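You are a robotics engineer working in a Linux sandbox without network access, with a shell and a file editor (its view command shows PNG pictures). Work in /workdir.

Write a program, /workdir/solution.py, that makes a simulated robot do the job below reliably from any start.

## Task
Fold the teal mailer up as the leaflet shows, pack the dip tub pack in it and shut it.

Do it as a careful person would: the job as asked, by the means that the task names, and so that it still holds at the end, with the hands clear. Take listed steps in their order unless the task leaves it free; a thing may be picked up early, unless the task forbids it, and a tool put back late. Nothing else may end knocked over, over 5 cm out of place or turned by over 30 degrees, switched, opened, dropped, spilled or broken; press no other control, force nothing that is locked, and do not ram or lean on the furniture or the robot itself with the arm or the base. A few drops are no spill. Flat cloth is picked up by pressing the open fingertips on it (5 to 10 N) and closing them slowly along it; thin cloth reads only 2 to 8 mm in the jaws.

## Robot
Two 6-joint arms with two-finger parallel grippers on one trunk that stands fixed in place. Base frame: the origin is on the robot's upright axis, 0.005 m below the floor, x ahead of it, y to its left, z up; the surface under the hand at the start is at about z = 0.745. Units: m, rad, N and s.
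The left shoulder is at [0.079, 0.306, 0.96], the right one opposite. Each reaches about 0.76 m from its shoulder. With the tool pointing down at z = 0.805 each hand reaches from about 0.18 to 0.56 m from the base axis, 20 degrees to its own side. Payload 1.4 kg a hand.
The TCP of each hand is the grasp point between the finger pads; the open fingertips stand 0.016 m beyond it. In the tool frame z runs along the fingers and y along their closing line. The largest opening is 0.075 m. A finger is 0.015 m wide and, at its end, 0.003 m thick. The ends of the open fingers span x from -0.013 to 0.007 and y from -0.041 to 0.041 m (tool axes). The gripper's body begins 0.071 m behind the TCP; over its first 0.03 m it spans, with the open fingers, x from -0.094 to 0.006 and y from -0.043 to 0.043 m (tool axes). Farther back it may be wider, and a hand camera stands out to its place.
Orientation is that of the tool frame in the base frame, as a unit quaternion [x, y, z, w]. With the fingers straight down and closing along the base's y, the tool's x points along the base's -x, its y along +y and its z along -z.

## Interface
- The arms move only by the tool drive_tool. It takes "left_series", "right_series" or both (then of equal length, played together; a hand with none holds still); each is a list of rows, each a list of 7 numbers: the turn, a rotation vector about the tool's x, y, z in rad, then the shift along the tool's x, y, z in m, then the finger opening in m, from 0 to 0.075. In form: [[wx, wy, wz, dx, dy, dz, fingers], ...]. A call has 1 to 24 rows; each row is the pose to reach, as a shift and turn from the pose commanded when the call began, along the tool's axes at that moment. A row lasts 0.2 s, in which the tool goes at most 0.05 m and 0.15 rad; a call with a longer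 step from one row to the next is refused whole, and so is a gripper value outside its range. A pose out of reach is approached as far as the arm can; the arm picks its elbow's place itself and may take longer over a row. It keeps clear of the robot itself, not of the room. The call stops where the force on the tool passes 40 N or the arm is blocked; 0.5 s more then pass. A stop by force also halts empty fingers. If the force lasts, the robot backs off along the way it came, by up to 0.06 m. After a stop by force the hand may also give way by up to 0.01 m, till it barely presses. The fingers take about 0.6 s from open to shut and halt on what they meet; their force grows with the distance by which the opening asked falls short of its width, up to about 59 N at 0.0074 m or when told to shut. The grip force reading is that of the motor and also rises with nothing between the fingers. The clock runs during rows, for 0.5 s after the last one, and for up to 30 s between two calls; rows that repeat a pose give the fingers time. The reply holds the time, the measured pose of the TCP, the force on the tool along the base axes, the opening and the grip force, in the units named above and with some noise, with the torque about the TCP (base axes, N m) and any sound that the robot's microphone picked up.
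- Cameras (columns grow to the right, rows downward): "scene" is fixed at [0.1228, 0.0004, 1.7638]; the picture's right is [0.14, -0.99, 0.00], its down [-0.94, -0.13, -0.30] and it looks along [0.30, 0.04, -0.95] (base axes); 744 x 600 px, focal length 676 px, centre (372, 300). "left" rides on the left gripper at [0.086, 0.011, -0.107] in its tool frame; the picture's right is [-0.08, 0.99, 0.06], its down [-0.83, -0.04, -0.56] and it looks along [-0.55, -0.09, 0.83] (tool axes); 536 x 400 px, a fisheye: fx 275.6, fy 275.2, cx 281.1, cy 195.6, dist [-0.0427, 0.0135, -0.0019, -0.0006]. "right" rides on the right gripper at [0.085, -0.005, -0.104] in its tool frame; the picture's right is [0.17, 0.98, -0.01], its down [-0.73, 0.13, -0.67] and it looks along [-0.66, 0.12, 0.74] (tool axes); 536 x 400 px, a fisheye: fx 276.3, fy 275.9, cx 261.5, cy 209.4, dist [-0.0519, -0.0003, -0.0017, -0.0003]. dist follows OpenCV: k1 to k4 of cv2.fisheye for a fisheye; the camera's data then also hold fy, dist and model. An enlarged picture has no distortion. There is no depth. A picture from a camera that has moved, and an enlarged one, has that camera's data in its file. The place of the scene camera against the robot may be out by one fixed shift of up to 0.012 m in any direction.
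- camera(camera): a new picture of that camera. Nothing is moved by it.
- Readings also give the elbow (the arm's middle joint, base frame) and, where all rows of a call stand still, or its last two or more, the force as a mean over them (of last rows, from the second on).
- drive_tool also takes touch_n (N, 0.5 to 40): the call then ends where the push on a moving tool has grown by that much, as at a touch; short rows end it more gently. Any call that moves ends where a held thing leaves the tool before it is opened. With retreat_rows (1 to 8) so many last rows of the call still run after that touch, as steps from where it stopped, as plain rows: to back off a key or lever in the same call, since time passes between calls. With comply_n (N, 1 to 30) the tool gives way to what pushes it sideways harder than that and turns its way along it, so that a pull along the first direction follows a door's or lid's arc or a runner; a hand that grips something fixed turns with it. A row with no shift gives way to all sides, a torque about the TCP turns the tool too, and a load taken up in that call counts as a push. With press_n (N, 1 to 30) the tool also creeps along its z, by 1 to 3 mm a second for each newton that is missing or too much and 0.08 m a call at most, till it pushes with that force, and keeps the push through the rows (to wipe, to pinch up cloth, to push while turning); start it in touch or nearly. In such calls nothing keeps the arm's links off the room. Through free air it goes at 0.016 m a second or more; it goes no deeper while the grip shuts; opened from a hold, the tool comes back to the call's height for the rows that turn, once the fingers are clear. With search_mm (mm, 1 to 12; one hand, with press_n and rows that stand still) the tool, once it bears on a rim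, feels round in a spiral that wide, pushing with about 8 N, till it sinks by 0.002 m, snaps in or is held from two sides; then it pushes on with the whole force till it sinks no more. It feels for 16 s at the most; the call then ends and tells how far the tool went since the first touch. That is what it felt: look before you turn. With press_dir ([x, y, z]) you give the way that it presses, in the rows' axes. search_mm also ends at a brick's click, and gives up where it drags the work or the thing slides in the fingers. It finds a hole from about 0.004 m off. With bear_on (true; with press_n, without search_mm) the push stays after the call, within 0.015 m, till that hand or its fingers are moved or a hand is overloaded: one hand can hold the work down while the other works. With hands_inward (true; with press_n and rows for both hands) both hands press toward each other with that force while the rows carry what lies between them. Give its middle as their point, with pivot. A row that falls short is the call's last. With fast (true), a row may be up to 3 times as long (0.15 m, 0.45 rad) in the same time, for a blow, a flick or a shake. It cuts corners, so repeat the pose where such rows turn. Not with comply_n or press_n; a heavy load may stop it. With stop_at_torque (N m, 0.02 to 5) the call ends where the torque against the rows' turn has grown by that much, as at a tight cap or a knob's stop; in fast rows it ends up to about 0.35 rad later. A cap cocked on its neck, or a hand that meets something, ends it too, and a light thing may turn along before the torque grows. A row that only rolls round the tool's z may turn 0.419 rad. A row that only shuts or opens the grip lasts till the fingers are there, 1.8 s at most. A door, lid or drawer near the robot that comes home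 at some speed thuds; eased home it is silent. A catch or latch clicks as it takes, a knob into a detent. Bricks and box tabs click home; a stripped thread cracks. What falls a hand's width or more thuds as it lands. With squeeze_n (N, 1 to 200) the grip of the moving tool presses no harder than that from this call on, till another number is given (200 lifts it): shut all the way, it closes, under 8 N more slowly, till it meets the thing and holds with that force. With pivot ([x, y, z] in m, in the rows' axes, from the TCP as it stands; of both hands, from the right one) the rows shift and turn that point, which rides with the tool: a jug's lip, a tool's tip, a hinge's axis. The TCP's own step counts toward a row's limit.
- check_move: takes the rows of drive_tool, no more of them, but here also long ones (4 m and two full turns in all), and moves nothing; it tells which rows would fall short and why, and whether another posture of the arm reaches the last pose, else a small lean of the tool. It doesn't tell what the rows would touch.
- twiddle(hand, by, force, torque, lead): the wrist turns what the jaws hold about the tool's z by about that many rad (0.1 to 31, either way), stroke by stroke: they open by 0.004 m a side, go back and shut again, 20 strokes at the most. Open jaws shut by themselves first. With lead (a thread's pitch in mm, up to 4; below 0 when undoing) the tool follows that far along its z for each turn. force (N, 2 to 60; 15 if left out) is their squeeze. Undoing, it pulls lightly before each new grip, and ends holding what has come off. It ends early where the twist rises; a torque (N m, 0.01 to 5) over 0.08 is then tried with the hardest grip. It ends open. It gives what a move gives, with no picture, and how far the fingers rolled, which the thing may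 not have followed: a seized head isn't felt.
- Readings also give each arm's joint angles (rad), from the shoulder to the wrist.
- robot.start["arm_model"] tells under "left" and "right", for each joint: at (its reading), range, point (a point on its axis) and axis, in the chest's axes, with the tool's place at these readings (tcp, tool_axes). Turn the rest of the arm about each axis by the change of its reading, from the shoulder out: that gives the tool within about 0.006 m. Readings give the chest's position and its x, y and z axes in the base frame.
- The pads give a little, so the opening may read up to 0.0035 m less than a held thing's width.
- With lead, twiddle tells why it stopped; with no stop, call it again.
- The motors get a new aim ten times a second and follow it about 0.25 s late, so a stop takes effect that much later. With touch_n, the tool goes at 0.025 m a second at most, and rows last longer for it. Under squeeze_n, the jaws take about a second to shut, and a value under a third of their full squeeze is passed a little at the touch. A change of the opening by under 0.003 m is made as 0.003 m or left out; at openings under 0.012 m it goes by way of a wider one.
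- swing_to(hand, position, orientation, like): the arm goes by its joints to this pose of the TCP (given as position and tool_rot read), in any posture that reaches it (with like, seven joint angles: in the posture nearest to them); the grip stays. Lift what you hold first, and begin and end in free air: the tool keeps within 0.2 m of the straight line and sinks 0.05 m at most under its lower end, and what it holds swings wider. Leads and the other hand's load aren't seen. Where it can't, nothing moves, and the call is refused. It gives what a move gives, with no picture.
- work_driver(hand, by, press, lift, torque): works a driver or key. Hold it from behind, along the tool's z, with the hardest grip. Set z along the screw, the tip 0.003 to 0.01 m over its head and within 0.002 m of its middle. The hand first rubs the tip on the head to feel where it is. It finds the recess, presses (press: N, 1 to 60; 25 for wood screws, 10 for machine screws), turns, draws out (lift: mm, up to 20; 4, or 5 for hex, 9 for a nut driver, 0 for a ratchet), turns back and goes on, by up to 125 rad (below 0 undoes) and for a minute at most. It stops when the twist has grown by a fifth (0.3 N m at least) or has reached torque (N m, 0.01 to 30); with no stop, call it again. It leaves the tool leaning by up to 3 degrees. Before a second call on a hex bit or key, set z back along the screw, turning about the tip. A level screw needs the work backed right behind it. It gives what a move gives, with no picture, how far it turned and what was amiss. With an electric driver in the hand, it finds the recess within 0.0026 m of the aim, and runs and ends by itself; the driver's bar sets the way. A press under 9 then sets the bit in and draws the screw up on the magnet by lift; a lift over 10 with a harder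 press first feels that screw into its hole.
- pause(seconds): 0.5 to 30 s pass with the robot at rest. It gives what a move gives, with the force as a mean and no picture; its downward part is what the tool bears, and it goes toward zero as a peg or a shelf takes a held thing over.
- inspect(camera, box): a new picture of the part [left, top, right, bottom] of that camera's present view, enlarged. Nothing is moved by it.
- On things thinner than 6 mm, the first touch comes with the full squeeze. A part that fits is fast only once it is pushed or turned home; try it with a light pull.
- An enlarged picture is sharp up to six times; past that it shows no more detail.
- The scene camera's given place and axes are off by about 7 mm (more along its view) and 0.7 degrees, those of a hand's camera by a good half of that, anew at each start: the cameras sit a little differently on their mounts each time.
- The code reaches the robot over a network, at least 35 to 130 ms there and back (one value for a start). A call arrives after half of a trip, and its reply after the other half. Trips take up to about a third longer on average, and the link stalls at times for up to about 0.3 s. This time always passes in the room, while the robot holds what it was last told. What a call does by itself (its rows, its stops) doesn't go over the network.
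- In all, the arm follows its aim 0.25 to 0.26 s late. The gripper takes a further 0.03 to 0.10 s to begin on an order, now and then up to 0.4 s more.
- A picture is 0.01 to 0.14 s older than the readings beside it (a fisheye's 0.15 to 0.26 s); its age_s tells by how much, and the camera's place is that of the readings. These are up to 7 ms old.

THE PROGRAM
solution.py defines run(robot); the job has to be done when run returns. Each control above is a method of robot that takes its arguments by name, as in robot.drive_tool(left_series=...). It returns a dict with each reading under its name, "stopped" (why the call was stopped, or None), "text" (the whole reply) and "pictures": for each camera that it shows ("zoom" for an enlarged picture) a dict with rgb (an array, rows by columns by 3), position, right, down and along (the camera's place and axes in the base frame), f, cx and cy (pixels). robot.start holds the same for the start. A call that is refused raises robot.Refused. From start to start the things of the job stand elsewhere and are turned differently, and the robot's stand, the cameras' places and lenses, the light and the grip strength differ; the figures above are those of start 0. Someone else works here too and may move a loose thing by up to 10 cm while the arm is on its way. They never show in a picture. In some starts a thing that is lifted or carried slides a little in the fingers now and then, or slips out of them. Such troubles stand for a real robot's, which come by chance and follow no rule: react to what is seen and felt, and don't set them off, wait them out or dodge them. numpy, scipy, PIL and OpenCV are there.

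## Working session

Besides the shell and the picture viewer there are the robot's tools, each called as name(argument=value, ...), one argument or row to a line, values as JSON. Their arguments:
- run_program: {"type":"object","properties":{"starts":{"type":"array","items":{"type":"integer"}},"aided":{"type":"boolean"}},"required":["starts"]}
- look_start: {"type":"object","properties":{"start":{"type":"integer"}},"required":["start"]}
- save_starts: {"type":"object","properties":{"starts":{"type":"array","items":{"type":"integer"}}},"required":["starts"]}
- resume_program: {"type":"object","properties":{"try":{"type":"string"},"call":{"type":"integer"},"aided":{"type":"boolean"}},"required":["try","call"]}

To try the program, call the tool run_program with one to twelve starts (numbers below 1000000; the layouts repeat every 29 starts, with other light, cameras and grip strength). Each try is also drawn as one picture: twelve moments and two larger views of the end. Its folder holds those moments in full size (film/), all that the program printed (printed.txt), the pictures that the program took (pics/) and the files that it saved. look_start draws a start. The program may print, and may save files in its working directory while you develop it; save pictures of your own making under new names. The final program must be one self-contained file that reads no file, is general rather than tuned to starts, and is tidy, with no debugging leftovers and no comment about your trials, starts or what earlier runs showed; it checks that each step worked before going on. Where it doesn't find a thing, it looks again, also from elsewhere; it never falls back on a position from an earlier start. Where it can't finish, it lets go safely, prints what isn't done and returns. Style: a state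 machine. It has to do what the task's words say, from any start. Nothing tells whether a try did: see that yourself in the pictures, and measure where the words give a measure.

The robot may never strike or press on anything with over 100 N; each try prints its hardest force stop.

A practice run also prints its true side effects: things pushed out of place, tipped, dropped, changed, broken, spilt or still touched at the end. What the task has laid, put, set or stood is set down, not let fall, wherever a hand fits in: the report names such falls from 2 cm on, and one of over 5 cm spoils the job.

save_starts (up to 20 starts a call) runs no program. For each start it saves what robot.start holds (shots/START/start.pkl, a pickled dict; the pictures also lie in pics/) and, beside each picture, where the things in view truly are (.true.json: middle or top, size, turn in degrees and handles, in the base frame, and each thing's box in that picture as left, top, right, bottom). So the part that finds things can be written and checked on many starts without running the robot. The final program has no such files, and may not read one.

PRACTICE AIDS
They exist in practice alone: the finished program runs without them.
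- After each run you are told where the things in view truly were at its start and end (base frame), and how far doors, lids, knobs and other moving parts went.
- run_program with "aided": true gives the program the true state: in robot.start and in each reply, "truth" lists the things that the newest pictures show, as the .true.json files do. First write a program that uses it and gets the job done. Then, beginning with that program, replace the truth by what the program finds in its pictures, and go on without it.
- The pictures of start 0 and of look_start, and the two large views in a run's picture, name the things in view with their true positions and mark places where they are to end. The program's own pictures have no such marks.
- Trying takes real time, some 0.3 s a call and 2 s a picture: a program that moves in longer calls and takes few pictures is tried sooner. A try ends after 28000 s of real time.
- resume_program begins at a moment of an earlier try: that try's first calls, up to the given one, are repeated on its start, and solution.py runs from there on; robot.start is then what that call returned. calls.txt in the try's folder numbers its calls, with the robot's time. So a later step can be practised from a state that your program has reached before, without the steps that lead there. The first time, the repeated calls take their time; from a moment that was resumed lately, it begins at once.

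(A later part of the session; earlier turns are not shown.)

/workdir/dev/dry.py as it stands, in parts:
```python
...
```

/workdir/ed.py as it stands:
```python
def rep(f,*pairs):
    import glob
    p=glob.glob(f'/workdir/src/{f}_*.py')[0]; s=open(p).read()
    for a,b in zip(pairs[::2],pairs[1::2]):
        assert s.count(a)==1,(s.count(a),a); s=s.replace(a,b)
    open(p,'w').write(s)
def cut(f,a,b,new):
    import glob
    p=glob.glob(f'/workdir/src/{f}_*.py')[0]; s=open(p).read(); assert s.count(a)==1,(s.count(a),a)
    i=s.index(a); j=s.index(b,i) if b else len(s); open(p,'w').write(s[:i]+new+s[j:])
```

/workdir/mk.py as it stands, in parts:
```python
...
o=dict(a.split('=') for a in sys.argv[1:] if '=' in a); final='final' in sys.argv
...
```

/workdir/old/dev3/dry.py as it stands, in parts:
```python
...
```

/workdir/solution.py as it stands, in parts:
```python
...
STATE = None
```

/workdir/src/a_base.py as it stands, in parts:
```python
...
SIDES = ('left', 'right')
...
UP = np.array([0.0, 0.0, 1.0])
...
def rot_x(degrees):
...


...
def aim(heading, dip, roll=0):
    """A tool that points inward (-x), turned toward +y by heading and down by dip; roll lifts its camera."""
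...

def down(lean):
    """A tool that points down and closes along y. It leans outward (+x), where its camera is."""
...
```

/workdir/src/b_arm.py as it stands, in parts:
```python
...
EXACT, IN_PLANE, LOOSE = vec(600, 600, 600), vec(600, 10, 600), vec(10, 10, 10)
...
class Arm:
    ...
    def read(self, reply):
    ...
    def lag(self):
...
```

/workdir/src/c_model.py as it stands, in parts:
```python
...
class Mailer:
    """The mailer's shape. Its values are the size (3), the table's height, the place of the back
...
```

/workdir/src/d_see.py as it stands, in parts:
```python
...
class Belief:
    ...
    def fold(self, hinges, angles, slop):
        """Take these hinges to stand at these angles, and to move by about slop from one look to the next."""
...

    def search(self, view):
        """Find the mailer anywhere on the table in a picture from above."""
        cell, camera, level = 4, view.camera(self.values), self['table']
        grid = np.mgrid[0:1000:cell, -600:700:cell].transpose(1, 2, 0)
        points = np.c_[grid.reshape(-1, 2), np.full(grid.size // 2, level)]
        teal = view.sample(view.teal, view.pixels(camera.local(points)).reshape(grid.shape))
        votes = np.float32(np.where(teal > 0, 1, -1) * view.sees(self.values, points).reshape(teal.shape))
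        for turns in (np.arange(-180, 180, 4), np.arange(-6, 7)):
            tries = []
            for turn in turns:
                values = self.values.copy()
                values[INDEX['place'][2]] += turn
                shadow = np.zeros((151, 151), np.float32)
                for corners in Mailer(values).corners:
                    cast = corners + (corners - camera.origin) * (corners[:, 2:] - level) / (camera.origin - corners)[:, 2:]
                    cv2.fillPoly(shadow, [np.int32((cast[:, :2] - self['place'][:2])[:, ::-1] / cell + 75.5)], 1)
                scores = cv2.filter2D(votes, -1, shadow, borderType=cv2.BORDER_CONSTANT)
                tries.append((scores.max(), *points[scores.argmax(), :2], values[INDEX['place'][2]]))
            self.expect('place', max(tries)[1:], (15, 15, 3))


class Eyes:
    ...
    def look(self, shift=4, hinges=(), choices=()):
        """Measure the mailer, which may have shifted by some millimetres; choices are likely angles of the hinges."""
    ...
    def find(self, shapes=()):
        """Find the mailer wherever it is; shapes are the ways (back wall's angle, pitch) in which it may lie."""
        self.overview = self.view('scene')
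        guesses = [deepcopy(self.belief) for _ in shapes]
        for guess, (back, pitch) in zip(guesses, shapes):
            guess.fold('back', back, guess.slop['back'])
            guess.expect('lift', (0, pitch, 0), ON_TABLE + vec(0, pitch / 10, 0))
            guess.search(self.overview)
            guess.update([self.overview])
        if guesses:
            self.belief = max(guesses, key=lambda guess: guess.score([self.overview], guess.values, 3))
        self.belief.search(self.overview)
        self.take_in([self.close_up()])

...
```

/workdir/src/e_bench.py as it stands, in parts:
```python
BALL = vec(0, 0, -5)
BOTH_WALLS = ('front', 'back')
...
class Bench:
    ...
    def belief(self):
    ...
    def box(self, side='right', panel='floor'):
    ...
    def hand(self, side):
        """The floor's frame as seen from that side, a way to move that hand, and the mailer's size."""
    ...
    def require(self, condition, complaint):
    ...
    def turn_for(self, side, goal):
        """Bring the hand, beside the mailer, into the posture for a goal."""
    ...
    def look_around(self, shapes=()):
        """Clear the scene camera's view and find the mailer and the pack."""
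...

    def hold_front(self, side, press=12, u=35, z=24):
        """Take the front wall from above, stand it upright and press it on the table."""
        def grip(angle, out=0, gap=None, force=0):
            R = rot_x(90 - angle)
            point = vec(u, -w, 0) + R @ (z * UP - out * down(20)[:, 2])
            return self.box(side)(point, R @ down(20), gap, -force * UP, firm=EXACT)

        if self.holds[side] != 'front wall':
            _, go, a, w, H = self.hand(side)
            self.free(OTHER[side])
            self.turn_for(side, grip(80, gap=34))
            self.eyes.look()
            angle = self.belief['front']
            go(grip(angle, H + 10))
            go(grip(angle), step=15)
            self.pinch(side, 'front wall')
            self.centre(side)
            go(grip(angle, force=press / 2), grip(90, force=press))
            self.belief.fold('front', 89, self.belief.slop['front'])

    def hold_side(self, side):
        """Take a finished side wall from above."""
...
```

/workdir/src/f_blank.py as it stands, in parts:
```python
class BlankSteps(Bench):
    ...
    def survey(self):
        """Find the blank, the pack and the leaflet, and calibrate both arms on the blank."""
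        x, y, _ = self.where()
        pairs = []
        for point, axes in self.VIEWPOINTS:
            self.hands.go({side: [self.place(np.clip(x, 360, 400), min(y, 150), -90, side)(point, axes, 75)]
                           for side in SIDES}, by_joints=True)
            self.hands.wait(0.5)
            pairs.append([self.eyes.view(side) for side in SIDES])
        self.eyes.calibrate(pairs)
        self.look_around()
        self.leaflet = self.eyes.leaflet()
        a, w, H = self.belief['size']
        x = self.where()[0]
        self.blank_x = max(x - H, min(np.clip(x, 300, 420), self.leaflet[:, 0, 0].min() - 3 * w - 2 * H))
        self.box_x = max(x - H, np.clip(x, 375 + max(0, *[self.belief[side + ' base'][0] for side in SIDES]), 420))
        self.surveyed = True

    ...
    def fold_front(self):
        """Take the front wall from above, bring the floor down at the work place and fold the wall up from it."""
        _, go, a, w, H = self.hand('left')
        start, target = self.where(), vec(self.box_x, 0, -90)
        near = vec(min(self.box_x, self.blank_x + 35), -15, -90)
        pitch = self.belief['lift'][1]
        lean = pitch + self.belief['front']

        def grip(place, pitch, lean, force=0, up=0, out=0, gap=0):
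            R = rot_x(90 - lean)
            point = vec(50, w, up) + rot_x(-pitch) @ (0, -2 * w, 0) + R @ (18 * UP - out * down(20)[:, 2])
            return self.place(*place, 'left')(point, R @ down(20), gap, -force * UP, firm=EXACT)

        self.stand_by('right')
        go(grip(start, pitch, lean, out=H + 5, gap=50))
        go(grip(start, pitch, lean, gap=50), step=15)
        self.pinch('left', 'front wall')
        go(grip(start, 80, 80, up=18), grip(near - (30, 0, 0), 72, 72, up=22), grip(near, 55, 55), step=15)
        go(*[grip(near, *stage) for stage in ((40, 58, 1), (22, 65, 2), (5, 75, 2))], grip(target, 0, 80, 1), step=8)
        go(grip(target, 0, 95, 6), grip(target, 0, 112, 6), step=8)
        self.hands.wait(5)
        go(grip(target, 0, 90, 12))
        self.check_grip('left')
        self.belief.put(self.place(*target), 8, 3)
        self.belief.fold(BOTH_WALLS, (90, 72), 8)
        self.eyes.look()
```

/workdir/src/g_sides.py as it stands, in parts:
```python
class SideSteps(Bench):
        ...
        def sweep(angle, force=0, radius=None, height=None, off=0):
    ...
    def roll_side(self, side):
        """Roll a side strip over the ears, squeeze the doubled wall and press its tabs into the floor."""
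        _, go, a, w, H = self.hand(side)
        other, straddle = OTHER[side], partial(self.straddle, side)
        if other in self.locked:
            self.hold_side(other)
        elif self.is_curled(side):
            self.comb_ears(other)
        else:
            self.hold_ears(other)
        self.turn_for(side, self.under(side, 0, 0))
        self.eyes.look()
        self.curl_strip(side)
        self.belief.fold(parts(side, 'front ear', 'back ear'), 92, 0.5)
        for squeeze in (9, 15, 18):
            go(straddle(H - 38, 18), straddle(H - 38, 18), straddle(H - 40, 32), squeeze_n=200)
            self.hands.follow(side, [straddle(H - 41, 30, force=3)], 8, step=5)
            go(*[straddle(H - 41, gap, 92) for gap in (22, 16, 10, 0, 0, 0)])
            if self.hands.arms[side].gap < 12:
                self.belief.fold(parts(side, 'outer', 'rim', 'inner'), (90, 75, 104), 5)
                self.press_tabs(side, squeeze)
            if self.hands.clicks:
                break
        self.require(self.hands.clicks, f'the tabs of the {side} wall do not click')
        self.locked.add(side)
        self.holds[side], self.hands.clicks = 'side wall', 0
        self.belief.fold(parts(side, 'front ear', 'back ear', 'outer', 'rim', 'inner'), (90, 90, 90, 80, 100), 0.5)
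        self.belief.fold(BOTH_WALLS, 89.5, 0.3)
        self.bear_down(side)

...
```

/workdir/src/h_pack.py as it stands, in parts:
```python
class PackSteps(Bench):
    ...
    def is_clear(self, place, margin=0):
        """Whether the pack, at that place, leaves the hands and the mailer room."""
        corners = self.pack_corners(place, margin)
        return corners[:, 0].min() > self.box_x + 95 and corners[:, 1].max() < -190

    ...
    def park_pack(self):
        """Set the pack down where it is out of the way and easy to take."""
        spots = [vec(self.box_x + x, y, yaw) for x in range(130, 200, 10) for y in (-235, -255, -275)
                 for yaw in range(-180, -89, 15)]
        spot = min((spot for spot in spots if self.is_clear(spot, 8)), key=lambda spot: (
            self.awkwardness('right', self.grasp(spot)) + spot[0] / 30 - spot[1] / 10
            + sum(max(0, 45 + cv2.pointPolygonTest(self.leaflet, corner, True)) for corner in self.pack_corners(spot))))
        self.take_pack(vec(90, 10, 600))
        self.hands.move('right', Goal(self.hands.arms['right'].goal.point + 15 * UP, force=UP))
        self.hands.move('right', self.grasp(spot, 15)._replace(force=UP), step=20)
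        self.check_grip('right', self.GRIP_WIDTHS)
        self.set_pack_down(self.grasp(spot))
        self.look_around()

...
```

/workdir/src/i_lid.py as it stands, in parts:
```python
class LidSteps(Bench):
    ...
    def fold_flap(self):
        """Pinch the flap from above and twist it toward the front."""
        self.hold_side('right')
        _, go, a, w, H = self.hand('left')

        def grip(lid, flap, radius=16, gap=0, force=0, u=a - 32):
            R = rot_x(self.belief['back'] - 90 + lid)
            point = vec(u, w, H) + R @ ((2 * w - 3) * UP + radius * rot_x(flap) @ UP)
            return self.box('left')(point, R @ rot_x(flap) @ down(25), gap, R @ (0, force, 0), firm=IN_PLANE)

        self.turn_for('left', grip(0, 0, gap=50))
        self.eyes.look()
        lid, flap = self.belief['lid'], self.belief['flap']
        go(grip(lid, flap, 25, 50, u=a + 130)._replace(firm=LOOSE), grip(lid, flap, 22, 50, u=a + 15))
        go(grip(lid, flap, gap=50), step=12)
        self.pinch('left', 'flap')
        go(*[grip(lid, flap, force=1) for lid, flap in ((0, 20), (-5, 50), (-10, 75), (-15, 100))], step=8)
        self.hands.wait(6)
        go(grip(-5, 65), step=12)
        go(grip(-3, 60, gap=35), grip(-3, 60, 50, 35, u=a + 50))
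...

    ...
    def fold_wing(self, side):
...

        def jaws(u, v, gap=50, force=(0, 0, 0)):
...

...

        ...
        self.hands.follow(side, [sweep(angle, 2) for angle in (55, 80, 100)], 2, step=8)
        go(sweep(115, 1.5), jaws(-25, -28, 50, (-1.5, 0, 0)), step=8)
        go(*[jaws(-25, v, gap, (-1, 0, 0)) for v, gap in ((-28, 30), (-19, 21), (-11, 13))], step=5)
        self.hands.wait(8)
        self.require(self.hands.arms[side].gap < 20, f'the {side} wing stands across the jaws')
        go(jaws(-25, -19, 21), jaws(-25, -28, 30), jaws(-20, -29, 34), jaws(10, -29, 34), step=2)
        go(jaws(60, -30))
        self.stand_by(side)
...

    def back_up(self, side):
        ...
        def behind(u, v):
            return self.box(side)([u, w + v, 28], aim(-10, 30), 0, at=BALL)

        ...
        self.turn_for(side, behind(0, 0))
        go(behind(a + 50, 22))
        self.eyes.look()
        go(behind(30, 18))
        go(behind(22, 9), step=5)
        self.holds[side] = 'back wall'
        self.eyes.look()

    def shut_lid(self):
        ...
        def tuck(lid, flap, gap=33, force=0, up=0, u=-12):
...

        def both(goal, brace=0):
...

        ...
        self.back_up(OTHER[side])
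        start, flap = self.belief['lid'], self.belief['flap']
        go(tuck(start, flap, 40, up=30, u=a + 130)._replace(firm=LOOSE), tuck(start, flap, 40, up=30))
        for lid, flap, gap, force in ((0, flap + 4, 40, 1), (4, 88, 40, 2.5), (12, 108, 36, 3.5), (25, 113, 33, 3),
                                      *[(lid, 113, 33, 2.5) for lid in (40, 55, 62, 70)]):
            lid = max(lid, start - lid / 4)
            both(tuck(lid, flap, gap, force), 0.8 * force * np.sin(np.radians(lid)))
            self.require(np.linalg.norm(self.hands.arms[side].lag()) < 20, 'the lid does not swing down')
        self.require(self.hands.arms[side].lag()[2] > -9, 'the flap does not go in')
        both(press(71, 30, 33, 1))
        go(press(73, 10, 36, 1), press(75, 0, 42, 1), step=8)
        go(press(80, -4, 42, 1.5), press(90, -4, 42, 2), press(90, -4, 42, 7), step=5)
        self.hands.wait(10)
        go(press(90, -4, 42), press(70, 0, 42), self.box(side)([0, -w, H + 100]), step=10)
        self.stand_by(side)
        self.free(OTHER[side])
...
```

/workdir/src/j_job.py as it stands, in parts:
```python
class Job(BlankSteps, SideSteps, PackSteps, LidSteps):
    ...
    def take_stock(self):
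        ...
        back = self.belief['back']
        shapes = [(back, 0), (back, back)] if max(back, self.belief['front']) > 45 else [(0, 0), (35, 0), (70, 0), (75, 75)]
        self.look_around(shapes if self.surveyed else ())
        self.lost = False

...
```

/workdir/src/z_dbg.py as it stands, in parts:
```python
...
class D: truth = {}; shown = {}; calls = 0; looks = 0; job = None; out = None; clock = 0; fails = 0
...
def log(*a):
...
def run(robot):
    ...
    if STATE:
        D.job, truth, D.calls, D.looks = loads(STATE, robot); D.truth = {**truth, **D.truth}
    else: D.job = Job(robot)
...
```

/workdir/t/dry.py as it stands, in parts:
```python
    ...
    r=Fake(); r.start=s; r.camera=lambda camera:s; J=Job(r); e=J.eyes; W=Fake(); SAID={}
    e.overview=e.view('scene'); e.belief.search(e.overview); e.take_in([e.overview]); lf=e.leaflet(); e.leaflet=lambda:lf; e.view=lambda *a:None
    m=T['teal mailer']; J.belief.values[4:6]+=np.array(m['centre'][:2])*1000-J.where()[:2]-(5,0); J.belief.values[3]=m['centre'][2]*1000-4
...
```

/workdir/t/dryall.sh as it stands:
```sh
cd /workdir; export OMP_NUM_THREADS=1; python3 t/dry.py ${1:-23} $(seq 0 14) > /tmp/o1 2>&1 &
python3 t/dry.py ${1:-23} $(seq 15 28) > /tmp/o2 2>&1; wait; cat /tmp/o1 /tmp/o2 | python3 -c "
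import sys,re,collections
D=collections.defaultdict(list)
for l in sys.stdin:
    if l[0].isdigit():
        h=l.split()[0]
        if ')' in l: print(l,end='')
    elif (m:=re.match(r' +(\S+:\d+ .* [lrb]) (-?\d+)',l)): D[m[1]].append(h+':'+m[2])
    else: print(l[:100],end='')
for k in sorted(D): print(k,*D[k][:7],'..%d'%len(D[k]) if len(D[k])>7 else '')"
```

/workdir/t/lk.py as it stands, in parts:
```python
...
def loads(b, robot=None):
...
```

View /workdir/view/a.jpg

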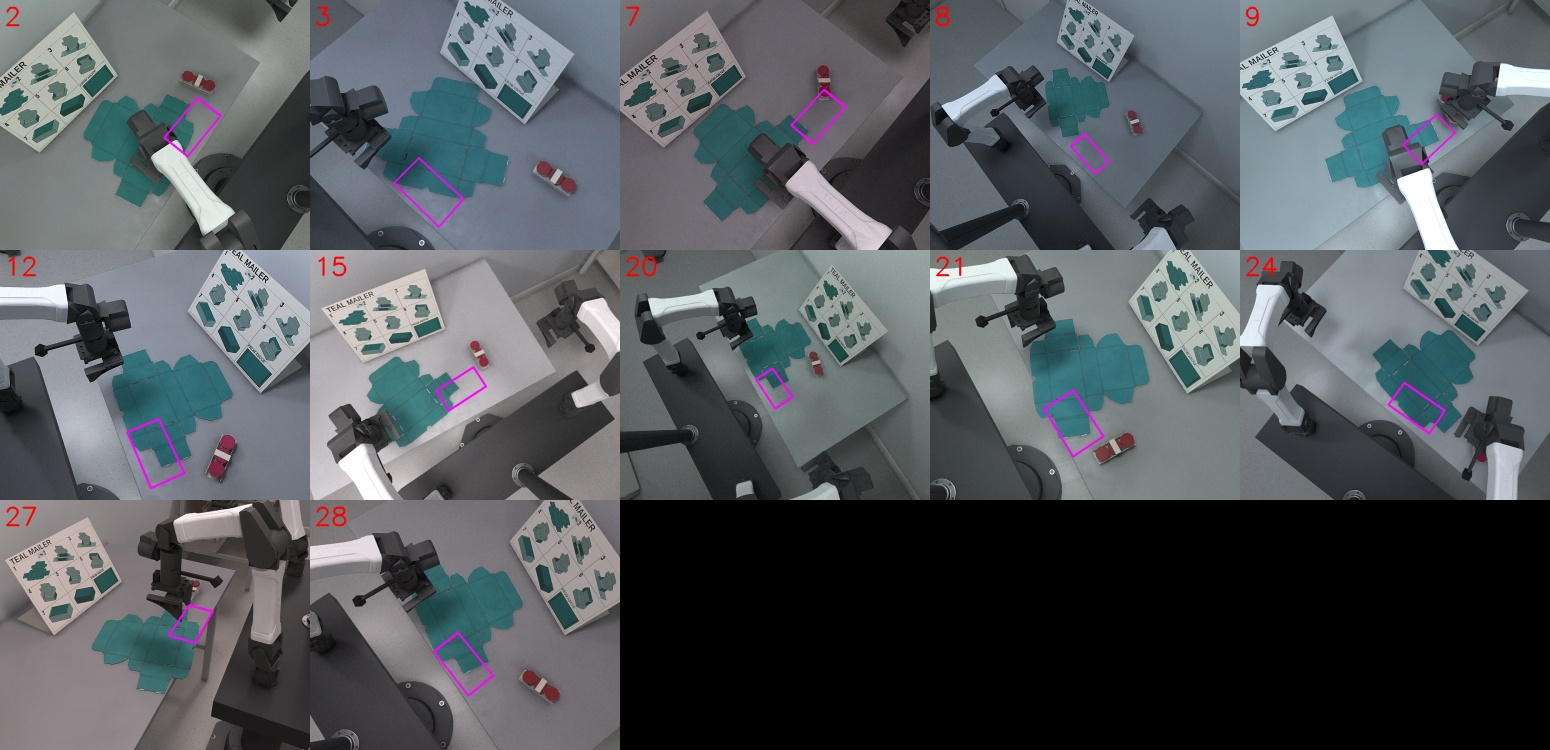

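```bash
cd /workdir && cp -r src old_src_089 && python3 - <<'E'
from ed import *
rep('f','''        self.box_x = max(x - H, np.clip(x, 375 + max(0, *[self.belief[side + ' base'][0] for side in SIDES]), 420))
''','''        nearest = Mailer(self.belief.values).points[:, 0].min()
        self.box_x = max(nearest + w - 10, np.clip(x, 375, 385) + max(self.belief[side + ' base'][0] for side in SIDES))
''')
rep('h','corners[:, 0].min() > self.box_x + 95','corners[:, 0].min() > max(self.box_x, self.blank_x) + 95',
 'for x in range(130, 200, 10)','for x in range(130, 250, 10)')
rep('e','''    def hold_front(self, side, press=12, u=35, z=24):''','''    def hold_front(self, side, press=12, u=35, z=24, lean=20):''',
'''R @ (z * UP - out * down(20)[:, 2])
            return self.box(side)(point, R @ down(20), gap, -force * UP, firm=EXACT)''','''R @ (z * UP - out * down(lean)[:, 2])
            return self.box(side)(point, R @ down(lean), gap, -force * UP, firm=EXACT)''',
'''self.belief.fold('front', 89, self.belief.slop['front'])''','''self.belief.fold('front', 89.5, self.belief.slop['front'])''')
rep('g','self.belief.fold(BOTH_WALLS, 89.5, 0.3)','self.belief.fold(BOTH_WALLS, (89.5, 90), 0.05)')
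rep('d','''    def search(self, view):
        """Find the mailer anywhere on the table in a picture from above."""''','''    def search(self, view, turn):
        """Find the mailer anywhere on the table, turned by up to so many degrees, in a picture from above."""''',
'np.arange(-180, 180, 4)','np.arange(-turn, turn, 4)',
'guess.search(self.overview)','guess.search(self.overview, 72)','self.belief.search(self.overview)','self.belief.search(self.overview, 72)')
rep('d','''    def search(self, view, turn):
        """Find the mailer anywhere on the table, turned by up to so many degrees, in a picture from above."""''','''    def search(self, view):
        """Find the mailer anywhere on the table in a picture from above."""''',
'''        for turns in (np.arange(-turn, turn, 4), np.arange(-6, 7)):''','''        span = 72 if self['back'] > 45 else 180
        for turns in (np.arange(-span, span, 4), np.arange(-6, 7)):''',
'guess.search(self.overview, 72)','guess.search(self.overview)','self.belief.search(self.overview, 72)','self.belief.search(self.overview)')
rep('j','''shapes = [(back, 0), (back, back)] if max(back, self.belief['front']) > 45 else [(0, 0), (35, 0), (70, 0), (75, 75)]
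        self.look_around(shapes if self.surveyed else ())''','''shapes = [(back, 0), (back, back)] if max(back, self.belief['front']) > 45 else [(0, 0), (35, 0), (70, 0), (75, 75)]
        self.look_around(shapes if self.surveyed and not self.locked else ())''')
rep('i','''        self.hold_side('right')
        _, go, a, w, H = self.hand('left')
''','''        _, go, a, w, H = self.hand('left')
''','''        self.turn_for('left', grip(0, 0, gap=50))''','''        self.hold_front('right', 8, a - 35, H - 16, 35)
        self.turn_for('left', grip(0, 0, gap=50))''',
'''aim(-10, 30), 0, at=BALL)''','''aim(-8, 30), 0, at=BALL, firm=EXACT)''',
'''        go(behind(a + 50, 22))
        self.eyes.look()
        go(behind(30, 18))''','''        go(behind(a + 40, 28)._replace(firm=LOOSE))
        self.eyes.look()
        go(behind(a, 26), behind(30, 20), step=15)''',
'''        self.holds[side] = 'back wall'
        self.eyes.look()
''','''        self.holds[side] = 'back wall'
''')
cut('i',"        start, flap = self.belief['lid'], self.belief['flap']\n        go(tuck","        self.require(self.hands.arms[side].lag()[2] > -9",'''        start, flap = self.belief['lid'], self.belief['flap']
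        go(tuck(start, flap, 55, up=30, u=a + 130)._replace(firm=LOOSE), tuck(start, flap, 55, up=30))
        self.eyes.look()
        start, flap = self.belief['lid'], self.belief['flap']
        go(tuck(start, flap, 55, up=20), tuck(start, flap, 55, up=5), step=8)
        for lid, flap, gap, force in ((start, flap + 6, 55, 1), (4 + 0.8 * start, 90, 55, 3), (12 + 0.55 * start, 108, 48, 4),
                                      (16 + 0.45 * start, 112, 35, 4), (26 + 0.3 * start, 113, 32, 3), (42, 113, 32, 2.5)):
            both(tuck(lid, flap, gap, force), 0.8 * force * np.sin(np.radians(lid)))
            self.require(np.linalg.norm(self.hands.arms[side].lag()) < 22, 'the lid does not swing down')
        self.belief.fold(('lid', 'flap'), (42, 112), 7)
        self.eyes.look()
        for lid in (55, 62, 70):
            both(tuck(lid, 113, 32, 2.5), 2 * np.sin(np.radians(lid)))
''')
E
sed -i 's/e.belief.search(e.overview)/e.belief.search(e.overview)/' t/dry.py; NOISE=1 sh t/dryall.sh
```

```text
fold_ear:25 LEAFLET l 4:0 
fold_ear:25 PACK r 2:-14 3:-15 4:-14 5:-13 10:-15 11:-12 12:-15 ..19
fold_ear:26 LEAFLET l 4:-0 
fold_ear:26 PACK r 5:-13 11:-11 13:-13 17:-14 19:-15 24:-13 26:-14 ..8
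fold_ear:30 ARMS b 6:-1 
fold_flap:22 ARMS b 1:1 22:1 23:5 25:3 26:-3 28:-2 
fold_flap:24 ARMS b 1:1 22:1 23:5 25:3 26:-3 28:-2 
follow:277 ARMS b 6:-1 
hand_over:138 jump r 18:54 22:66 
park_pack:69 jump r 3:134 
take_pack:49 dev r 20:29 
```

```bash
cd /workdir && cat mk.py; for s in 20 3 21 6 2 12; do echo $s $(grep -E "STATE (fold_flap|crease_wing_left|fold_wing_left|shut_lid)" runs/089_start$s/log.txt | awk '{print $2,$4}'); done; ls -la runs/089_start20/mark_667.bin
```

```text
"""mk.py final | mk.py [halt=a,b] [fails=n] [state=runs/x/mark_n.bin]"""
import glob,sys,ast,time
o=dict(a.split('=') for a in sys.argv[1:] if '=' in a); final='final' in sys.argv
s='\n\n\n'.join(open(f).read().strip('\n') for f in sorted(glob.glob('/workdir/src/*.py')) if not(final and 'z_dbg' in f))+'\n'
if not final: s+=f"HALT = {[h for h in o.get('halt','').split(',') if h]}\nFAILS = {o.get('fails',0)}\nSTATE = {repr(open(o['state'],'rb').read()) if 'state' in o else None}\n"
ast.parse(s); open('/workdir/solution.py','w').write(s); print(time.strftime('%H:%M'),s.count('\n'),'lines')
20 fold_flap 478 crease_wing_left 594 fold_wing_left 630 shut_lid 667
3 fold_flap 495 crease_wing_left 604 fold_wing_left 640 shut_lid 673 shut_lid 704 shut_lid 757 shut_lid 801
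21 fold_flap 474 crease_wing_left 585 fold_wing_left 621 shut_lid 659 shut_lid 689 shut_lid 728
6 fold_flap 501 crease_wing_left 620 fold_wing_left 656 fold_wing_left 695 shut_lid 746 shut_lid 798
2 fold_flap 483 crease_wing_left 597 fold_wing_left 633 fold_wing_left 670 fold_wing_left 725 shut_lid 776
12 fold_flap 488 crease_wing_left 600 fold_wing_left 636 shut_lid 673
-rw-r--r-- 1 agent agent 52106 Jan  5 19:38 runs/089_start20/mark_667.bin
```

```bash
cd /workdir && python3 - <<'E'
from ed import *
s=open('mk.py').read()
s=s.replace("""{repr(open(o['state'],'rb').read()) if 'state' in o else None}\\n\"""","""{[open('runs/%s_start%s/mark_%s.bin' % tuple(f.split(':')),'rb').read() for f in o['state'].split(',')] if 'state' in o else None}\\nFIX = {o.get('fix','').replace('~','=')!r}\\n\"""")
s=s.replace('state=runs/x/mark_n.bin','state=RUN:START:CALL,... fix="J.box_x~385"')
open('mk.py','w').write(s)
rep('z','''D.job, truth, D.calls, D.looks = loads(STATE, robot); D.truth = {**truth, **D.truth}''',
'''D.job, truth, D.calls, D.looks = min((loads(s, robot) for s in STATE), key=lambda m: sum(np.abs(a.q - np.delete(robot.start[s + '_joint angles'], 2)).sum() for s, a in m[0].hands.arms.items()))
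        D.truth = {**truth, **D.truth}; exec(FIX, globals(), {'J': D.job})''')
rep('i','R @ rot_x(flap) @ down(25)','R @ rot_x(flap) @ down(30)','u=a - 32):','u=a - 31):')
E
cat > sec.sh <<'E'
# sec.sh RUN START STATE [nth] [lines]: log of one state
awk -v s="STATE $3" -v n=${4:-1} '/^STATE/{p=0} index($0,s)==1{c++; if(c==n)p=1} p' /workdir/runs/$1_start$2/log.txt | grep -v -E "^  (turn_for|stand_by|look_around|let_go)|support:" | sed -E 's/^ +//; s/  [0-9]+s$//; s/dyaw-?0 //; s/^(LOOK[0-9]+) [a-z_]+:[0-9]+/\1/; s/^[a-z_]+:[0-9]*([0-9]{2}) /\1 /' | cut -c1-150 | tail -${5:-40}
E
sh sec.sh 089 2 crease_wing_left 1 7; sh sec.sh 089 2 fold_wing_left 1;  sh sec.sh 089 2 fold_wing_left 2 12; sh sec.sh 089 6 fold_wing_left 1 10; sh sec.sh 089 6 fold_wing_right 1 12
```

```text
14 l[195 55 113] e[0 -1 1] F[1 0 2] g38.2 
LOOK48 ok 301/395 [478 -2 -92] d[-2 1 0] F:89/90 B:90/90
17 l[117 54 111] e[-1 -2 0] F[0 0 0] g38.2 
11 l[119 56 111] e[1 1 0] F[0 0 0] g2.1 
19 l[107 33 111] e[1 -1 -1] F[0 1 -1] g2.1 Lw=57 
21 l[145 23 111] e[0 0 -1] F[1 -1 1] g30.1 Lw=30 
LOOK49 ok 249/291 [478 -1 -92] d[-2 1 0] F:89/90 B:89/90
STATE fold_wing_left call 633 t=792 real=1870
39 l[193 72 96] e[-2 1 -2] F[1 0 1] g51.0 
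LOOK50 ok 282/326 [478 -1 -92] d[-2 2 0] F:89/90 B:89/90
41 l[115 69 94] e[-3 -3 -3] F[2 0 2] g51.0 
42 l[119 48 97] e[1 3 -1] F[0 0 0] g51.0 Lw=34 
56 l[110 36 97] e[0 1 -1] F[-1 -1 0] g50.9 lid=3 Lw=52 
56 l[102 32 99] e[3 3 1] F[-3 0 -1] g51.0 Lw=71 
56 l[89 25 96] e[-1 -3 -2] F[-2 0 0] g51.0 lid=0 Lw=100 
44 l[63 21 96] e[-4 -7 -2] F[0 1 1] g51.0 lid=-2 Lw=117 
45 l[62 41 97] e[-5 -4 -1] F[1 0 0] g40.2 m[425 -1 738 -93 1] lid=-4 Lw=119 
PRINT fold_wing: the left wing stands across the jaws
FAILED fold_wing_left
LOOK55 ok 279/323 [483 -2 -92] d[-2 1 -1] dyaw1 F:89/90 B:90/90
41 l[117 70 96] e[-1 -1 -2] F[1 0 1] g48.8 
42 l[119 44 95] e[2 0 -3] F[0 0 0] g48.8 
56 l[105 28 96] e[-5 -7 -2] F[0 0 0] g48.8 Lw=74 
56 l[108 32 98] e[-3 -3 1] F[0 0 0] g48.8 
56 l[100 33 100] e[0 4 2] F[-1 0 0] g48.8 Lw=82 
56 l[93 32 95] e[3 4 -2] F[-2 0 -1] g48.8 Lw=94 
56 l[92 32 96] e[2 4 -1] F[-1 0 0] g48.8 
44 l[63 22 97] e[-4 -6 -1] F[0 1 0] g49.0 Lw=118 
45 l[63 41 97] e[-4 -4 -1] F[0 0 0] g39.7 m[431 -1 738 -94 1] lid=-4 Lw=121 
PRINT fold_wing: the left wing stands across the jaws
FAILED fold_wing_left
41 l[106 70 97] e[-2 -1 -1] F[1 0 0] g50.5 
42 l[108 46 96] e[0 1 -1] F[0 0 0] g50.5 
56 l[100 34 97] e[-1 0 0] F[-1 -2 0] g50.5 lid=4 Lw=53 
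56 l[92 34 97] e[2 5 0] F[-3 -1 -1] g50.5 Lw=68 
56 l[92 29 96] e[2 0 -1] F[-3 -1 0] g50.5 Lw=75 
56 l[78 25 97] e[-2 -2 0] F[-1 0 1] g50.5 lid=0 Lw=102 
44 l[53 20 97] e[-4 -8 -1] F[1 1 1] g50.5 lid=-3 Lw=116 
45 l[53 38 96] e[-4 -6 -1] F[1 0 0] g44.1 m[380 1 744 -91 0] Lw=98 
PRINT fold_wing: the left wing stands across the jaws
FAILED fold_wing_left
56 r[101 34 96] e[1 -1 -2] F[-2 -1 0] g51.0 lid=3 Rw=51 
56 r[92 38 99] e[3 10 2] F[-3 -2 -1] g51.0 B=91 lid=6 Rw=56 
56 r[92 35 99] e[3 6 1] F[-4 -2 -1] g51.0 
56 r[92 33 99] e[2 4 1] F[-4 -2 -1] g51.0 lid=8 Rw=60 
56 r[75 18 96] e[-5 -10 -1] F[-1 0 1] g51.3 lid=0 Rw=104 
56 r[77 23 97] e[-3 -5 -1] F[-1 0 1] g51.3 
56 r[79 27 97] e[-1 -1 0] F[-1 0 0] g51.3 
44 r[54 20 98] e[-3 -8 0] F[0 1 0] g51.3 B=89 lid=-2 Rw=118 
45 r[55 45 99] e[-2 0 1] F[0 0 0] g11.9 lid=0 Rw=163 
48 r[91 27 97] e[0 0 0] F[0 0 1] g32.8 Rw=97 
49 r[143 27 98] e[1 1 0] F[0 0 0] g50.5 
LOOK48 ok 289/360 [432 -1 -90] d[0 -2 -2] F:90/90 B:89/90
```

```bash
cd /workdir && python3 - <<'E'
from ed import *
rep('i','''        go(sweep(115, 1.5), jaws(-25, -28, 50, (-1.5, 0, 0)), step=8)
        go(*[jaws(-25, v, gap, (-1, 0, 0)) for v, gap in ((-28, 30), (-19, 21), (-11, 13))], step=5)''',
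'''        go(sweep(115, 1), jaws(-20, -20, 46, (-1.2, 0, 0)), step=8)
        go(*[jaws(*stage, (-1, 0, 0)) for stage in ((-21, -20, 25), (-23, -16, 19), (-25, -11, 13))], step=5)''',
'''go(jaws(-25, -19, 21), jaws(-25, -28, 30), jaws(-20, -29, 34), jaws(10, -29, 34), step=2)
        go(jaws(60, -30))''','''go(jaws(-23, -17, 20), jaws(-20, -22, 27), jaws(-12, -26, 34), jaws(10, -27, 34), step=2)
        go(jaws(60, -28))''')
E
NOISE=1 python3 t/dry.py 25 1 22 23; python3 mk.py fails=2 state=089:20:594,089:3:604,089:21:585,089:6:501,089:2:597 "fix=J.box_x~min(J.box_x,385+max(J.belief[s+' base'][0] for s in ('left','right')) if 0 else 385+max(J.belief['left base'][0],J.belief['right base'][0]))"
```

```text
1 [299 76 -94] pack[599 -197 151]>[576 -235 180] x300/396 
    fold_flap:22 ARMS b 1 
    fold_flap:24 ARMS b 1 
22 [337 318 -140] pack[325 29 -80]>[574 -235 180] x310/394 
    hand_over:138 jump r 66 
    fold_ear:25 PACK r -15 
    fold_flap:22 ARMS b 0 
    fold_flap:24 ARMS b 0 
23 [350 74 -90] pack[331 -248 127]>[501 -275 -90] x347/371 
    fold_flap:22 ARMS b 5 
    fold_flap:24 ARMS b 5 
19:59 1805 lines
```

resume_program(
  try="089_start6",
  call=501,
  aided=true,
)

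```text
start 6: the program ran to its end; ended at 939 s after 252 calls; force stops 0; side effects: none; picture: runs/090_start6/film.png
truly, at the start (base frame, m): teal mailer middle [0.303, 0.027, 0.744], turned -128.0 degrees; dip tub pack middle [0.323, -0.253, 0.762], turned 135.0 degrees; teal mailer inside top [0.306, 0.024, 0.745], turned -128.0 degrees; teal mailer front wall middle [0.238, 0.077, 0.744], turned to 0.0 degrees (shut 90.0, open 0.0); teal mailer left front ear middle [0.309, 0.166, 0.744], turned to -0.0 degrees (shut 90.0, open 0.0); teal mailer right front ear middle [0.169, -0.013, 0.744], turned to -0.0 degrees (shut 90.0, open 0.0); teal mailer left outer wall middle [0.376, 0.121, 0.744], turned to -0.0 degrees (shut 90.0, open 0.0); teal mailer right outer wall middle [0.23, -0.068, 0.744], turned to -0.0 degrees (shut 90.0, open 0.0); teal mailer back wall middle [0.368, -0.024, 0.744], turned to -0.0 degrees (shut 90.0, open 0.0); teal mailer left wall top middle [0.395, 0.145, 0.744], turned to 0.0 degrees (shut 90.0, open 0.0); teal mailer right wall top middle [0.211, -0.091, 0.744], turned to 0.0 degrees (shut 90.0, open 0.0); teal mailer left back ear middle [0.437, 0.067, 0.744], turned to 0.0 degrees (shut 90.0, open 0.0); teal mailer left inner wall middle [0.413, 0.169, 0.744], turned to 0.0 degrees (shut 90.0, open 0.0); teal mailer right back ear middle [0.298, -0.113, 0.744], turned to 0.0 degrees (shut 90.0, open 0.0); teal mailer right inner wall middle [0.193, -0.115, 0.744], turned to 0.0 degrees (shut 90.0, open 0.0); teal mailer lid middle [0.432, -0.073, 0.744], turned to -0.0 degrees (shut 90.0, open 0.0)
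truly, at the end (base frame, m): teal mailer middle [0.382, 0.006, 0.744], turned -91.0 degrees
truly, parts that move: teal mailer front wall turns from 90 (shut) to 0 (open) degrees: 0 at the start, -0.9 to 109.9 on the way, 89.1 at the end; teal mailer left front ear turns from 90 (shut) to 0 (open) degrees: -0 at the start, -0 to 166.3 on the way, 89.5 at the end; teal mailer right front ear turns from 90 (shut) to 0 (open) degrees: -0 at the start, -0 to 164.4 on the way, 89.5 at the end; teal mailer left outer wall turns from 90 (shut) to 0 (open) degrees: -0 at the start, -0 to 90.6 on the way, 89.6 at the end; teal mailer right outer wall turns from 90 (shut) to 0 (open) degrees: -0 at the start, -0 to 90.5 on the way, 89.6 at the end; teal mailer back wall turns from 90 (shut) to 0 (open) degrees: -0 at the start, -0 to 135.1 on the way, 91.4 at the end; teal mailer left wall top turns from 90 (shut) to 0 (open) degrees: 0 at the start, 0 to 99 on the way, 80 at the end; teal mailer right wall top turns from 90 (shut) to 0 (open) degrees: 0 at the start, 0 to 99.4 on the way, 80.1 at the end
The mailer is folded, packed and shut.
```

```bash
cd /workdir; sh sec.sh 090 6 fold_flap; sh sec.sh 090 6 fold_wing_left 1 7; sh sec.sh 090 6 shut_lid
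```

```text
STATE fold_flap call 501 t=641 real=0
LOOK39 ok 308/331 [442 -1 -92] d[0 -2 -2] F:89/90 B:89/89
67 r[93 -58 90] e[-1 -1 1] F[1 0 1] g33.6 
68 r[57 -56 38] e[0 0 1] F[0 0 0] g33.6 
12 r[57 -54 38] e[-1 2 1] F[0 0 0] g2.6 m[388 3 744 -92 0] 
71 r[59 -53 38] e[1 3 0] F[-1 0 -9] g2.6 
LOOK40 ok 300/387 [444 -2 -92] d[0 -3 -2] F:89/90 B:89/89
95 l[105 54 184] e[-2 -2 0] F[1 0 2] g50.5 
96 l[62 55 178] e[0 -1 0] F[0 0 0] g50.5 
12 l[61 56 178] e[-1 0 0] F[0 0 0] g2.0 
98 l[64 70 159] e[3 1 0] F[1 -2 0] g2.0 B=86 lid=-12 flap=100 
00 l[62 53 171] e[0 1 1] F[-2 5 -3] g2.0 m[392 1 744 -93 0] B=89 lid=-2 flap=63 
01 l[142 24 194] e[-1 3 4] F[0 -1 0] g34.5 flap=58 
LOOK41 ok 248/304 [447 -3 -93] d[0 -2 -2] F:89/90 B:89/89
56 l[91 26 97] e[1 -2 -1] F[-3 0 0] g51.0 Lw=76 
56 l[78 24 97] e[-2 -3 0] F[-2 1 0] g51.0 lid=0 Lw=101 
46 l[61 31 97] e[-1 -5 0] F[-1 1 0] g45.2 lid=-3 Lw=130 
47 l[59 46 97] e[2 2 -1] F[-3 0 -1] g12.2 lid=-0 Lw=159 
50 l[93 29 97] e[1 0 0] F[-1 0 0] g32.8 Lw=95 
51 l[144 30 97] e[2 3 0] F[-1 0 0] g50.2 
LOOK55 ok 307/373 [434 -1 -91] d[-1 -3 -2] dyaw-1 F:90/90 B:90/90
STATE shut_lid call 688 t=860 real=564
62 l[132 81 25] e[-1 -2 -2] F[1 0 1] 
LOOK56 ok 409/461 [434 -1 -90] d[-1 -3 -2] F:90/90 B:90/90
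64 l[29 73 26] e[-1 -3 -2] F[0 1 0] 
65 l[22 64 27] e[0 0 -1] F[0 0 0] 
90 r[-15 32 209] e[-2 -1 0] F[0 0 1] g55.4 
LOOK57 ok 267/327 [433 -1 -90] d[-2 -3 -2] F:90/90 B:90/90
93 r[-11 33 188] e[2 0 4] F[-1 0 -2] g55.4 
84 r[-12 26 176] e[1 -5 -1] F[0 1 -2] g55.4 l[23 65 27] e[0 0 -1] F[0 0 0] lid=2 flap=70 
84 r[-12 12 161] e[1 -7 0] F[0 1 -3] g55.4 l[23 64 26] e[0 -1 -2] F[0 0 0] lid=8 flap=89 
84 r[-11 2 148] e[1 -5 2] F[0 1 -6] g48.4 l[23 63 27] e[1 -2 -2] F[0 0 0] lid=14 flap=106 
84 r[-11 -1 142] e[1 -3 1] F[0 1 -5] g35.4 l[23 65 27] e[0 -1 -1] F[0 -1 0] flap=113 
84 r[-12 -2 137] e[0 10 7] F[-1 0 -6] g30.2 l[22 63 27] e[0 -2 -1] F[0 -1 0] flap=122 
84 r[-12 -24 117] e[0 7 9] F[-1 2 -5] g30.4 l[22 63 27] e[0 -2 -1] F[0 -1 0] lid=33 
LOOK58 ok 149/209 [432 -2 -91] d[-2 -3 -2] dyaw-1 F:90/90 B:91/91
84 r[-11 -36 94] e[1 5 6] F[-1 3 -5] g30.4 l[22 64 27] e[-1 -2 -1] F[1 -1 0] lid=50 
84 r[-12 -40 81] e[0 4 6] F[-1 3 -3] g30.4 l[23 65 27] e[0 -1 -1] F[0 -2 0] lid=58 flap=119 
84 r[-12 -44 64] e[0 2 3] F[-1 3 -3] g30.4 l[22 65 28] e[-1 -1 0] F[0 -2 0] m[379 4 744 -91 0] lid=69 
84 r[-16 -18 88] e[-4 5 5] F[0 -1 -1] g31.3 l[24 71 29] e[1 5 1] F[0 -1 0] m[385 7 744 -91 0] flap=103 
04 r[-18 -11 87] e[-6 14 10] F[0 -2 -2] g41.8 
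05 r[-18 -20 54] e[-6 9 -1] F[1 -1 -5] g41.8 m[382 7 744 -91 0] lid=91 flap=88 
07 r[0 -55 152] e[1 1 -1] F[0 0 0] g41.5 
LOOK65 ok 478/525 [436 3 -91] d[-2 -2 -2] F:90/89 B:91/91 lid:88/91
PRINT The mailer is folded, packed and shut.
```

```bash
cd /workdir && python3 - <<'E'
from ed import *
rep('i','''(16 + 0.45 * start, 112, 35, 4), (26 + 0.3 * start, 113, 32, 3), (42, 113, 32, 2.5)):''','''(16 + 0.45 * start, 112, 34, 4), (26 + 0.3 * start, 114, 34, 3), (42, 114, 34, 2.5)):''',
'''        for lid in (55, 62, 70):
            both(tuck(lid, 113, 32, 2.5), 2 * np.sin(np.radians(lid)))''','''        self.require(self.belief['flap'] > 88, 'the flap has slipped out of the jaws')
        gap -= np.interp(self.belief['flap'], (88, 111, 111.1), (10, 3, 0))
        for lid in (46, 55, 62, 70):
            both(tuck(lid, 114, gap, 2.5), 2 * np.sin(np.radians(lid)))''')
E
python3 t/dry.py 25 9; python3 mk.py fails=3
```

```text
9 [467 154 -111] pack[407 -168 -23]>[595 -235 180] x420/385 
    fold_ear:25 PACK r -15 
20:32 1807 lines
```

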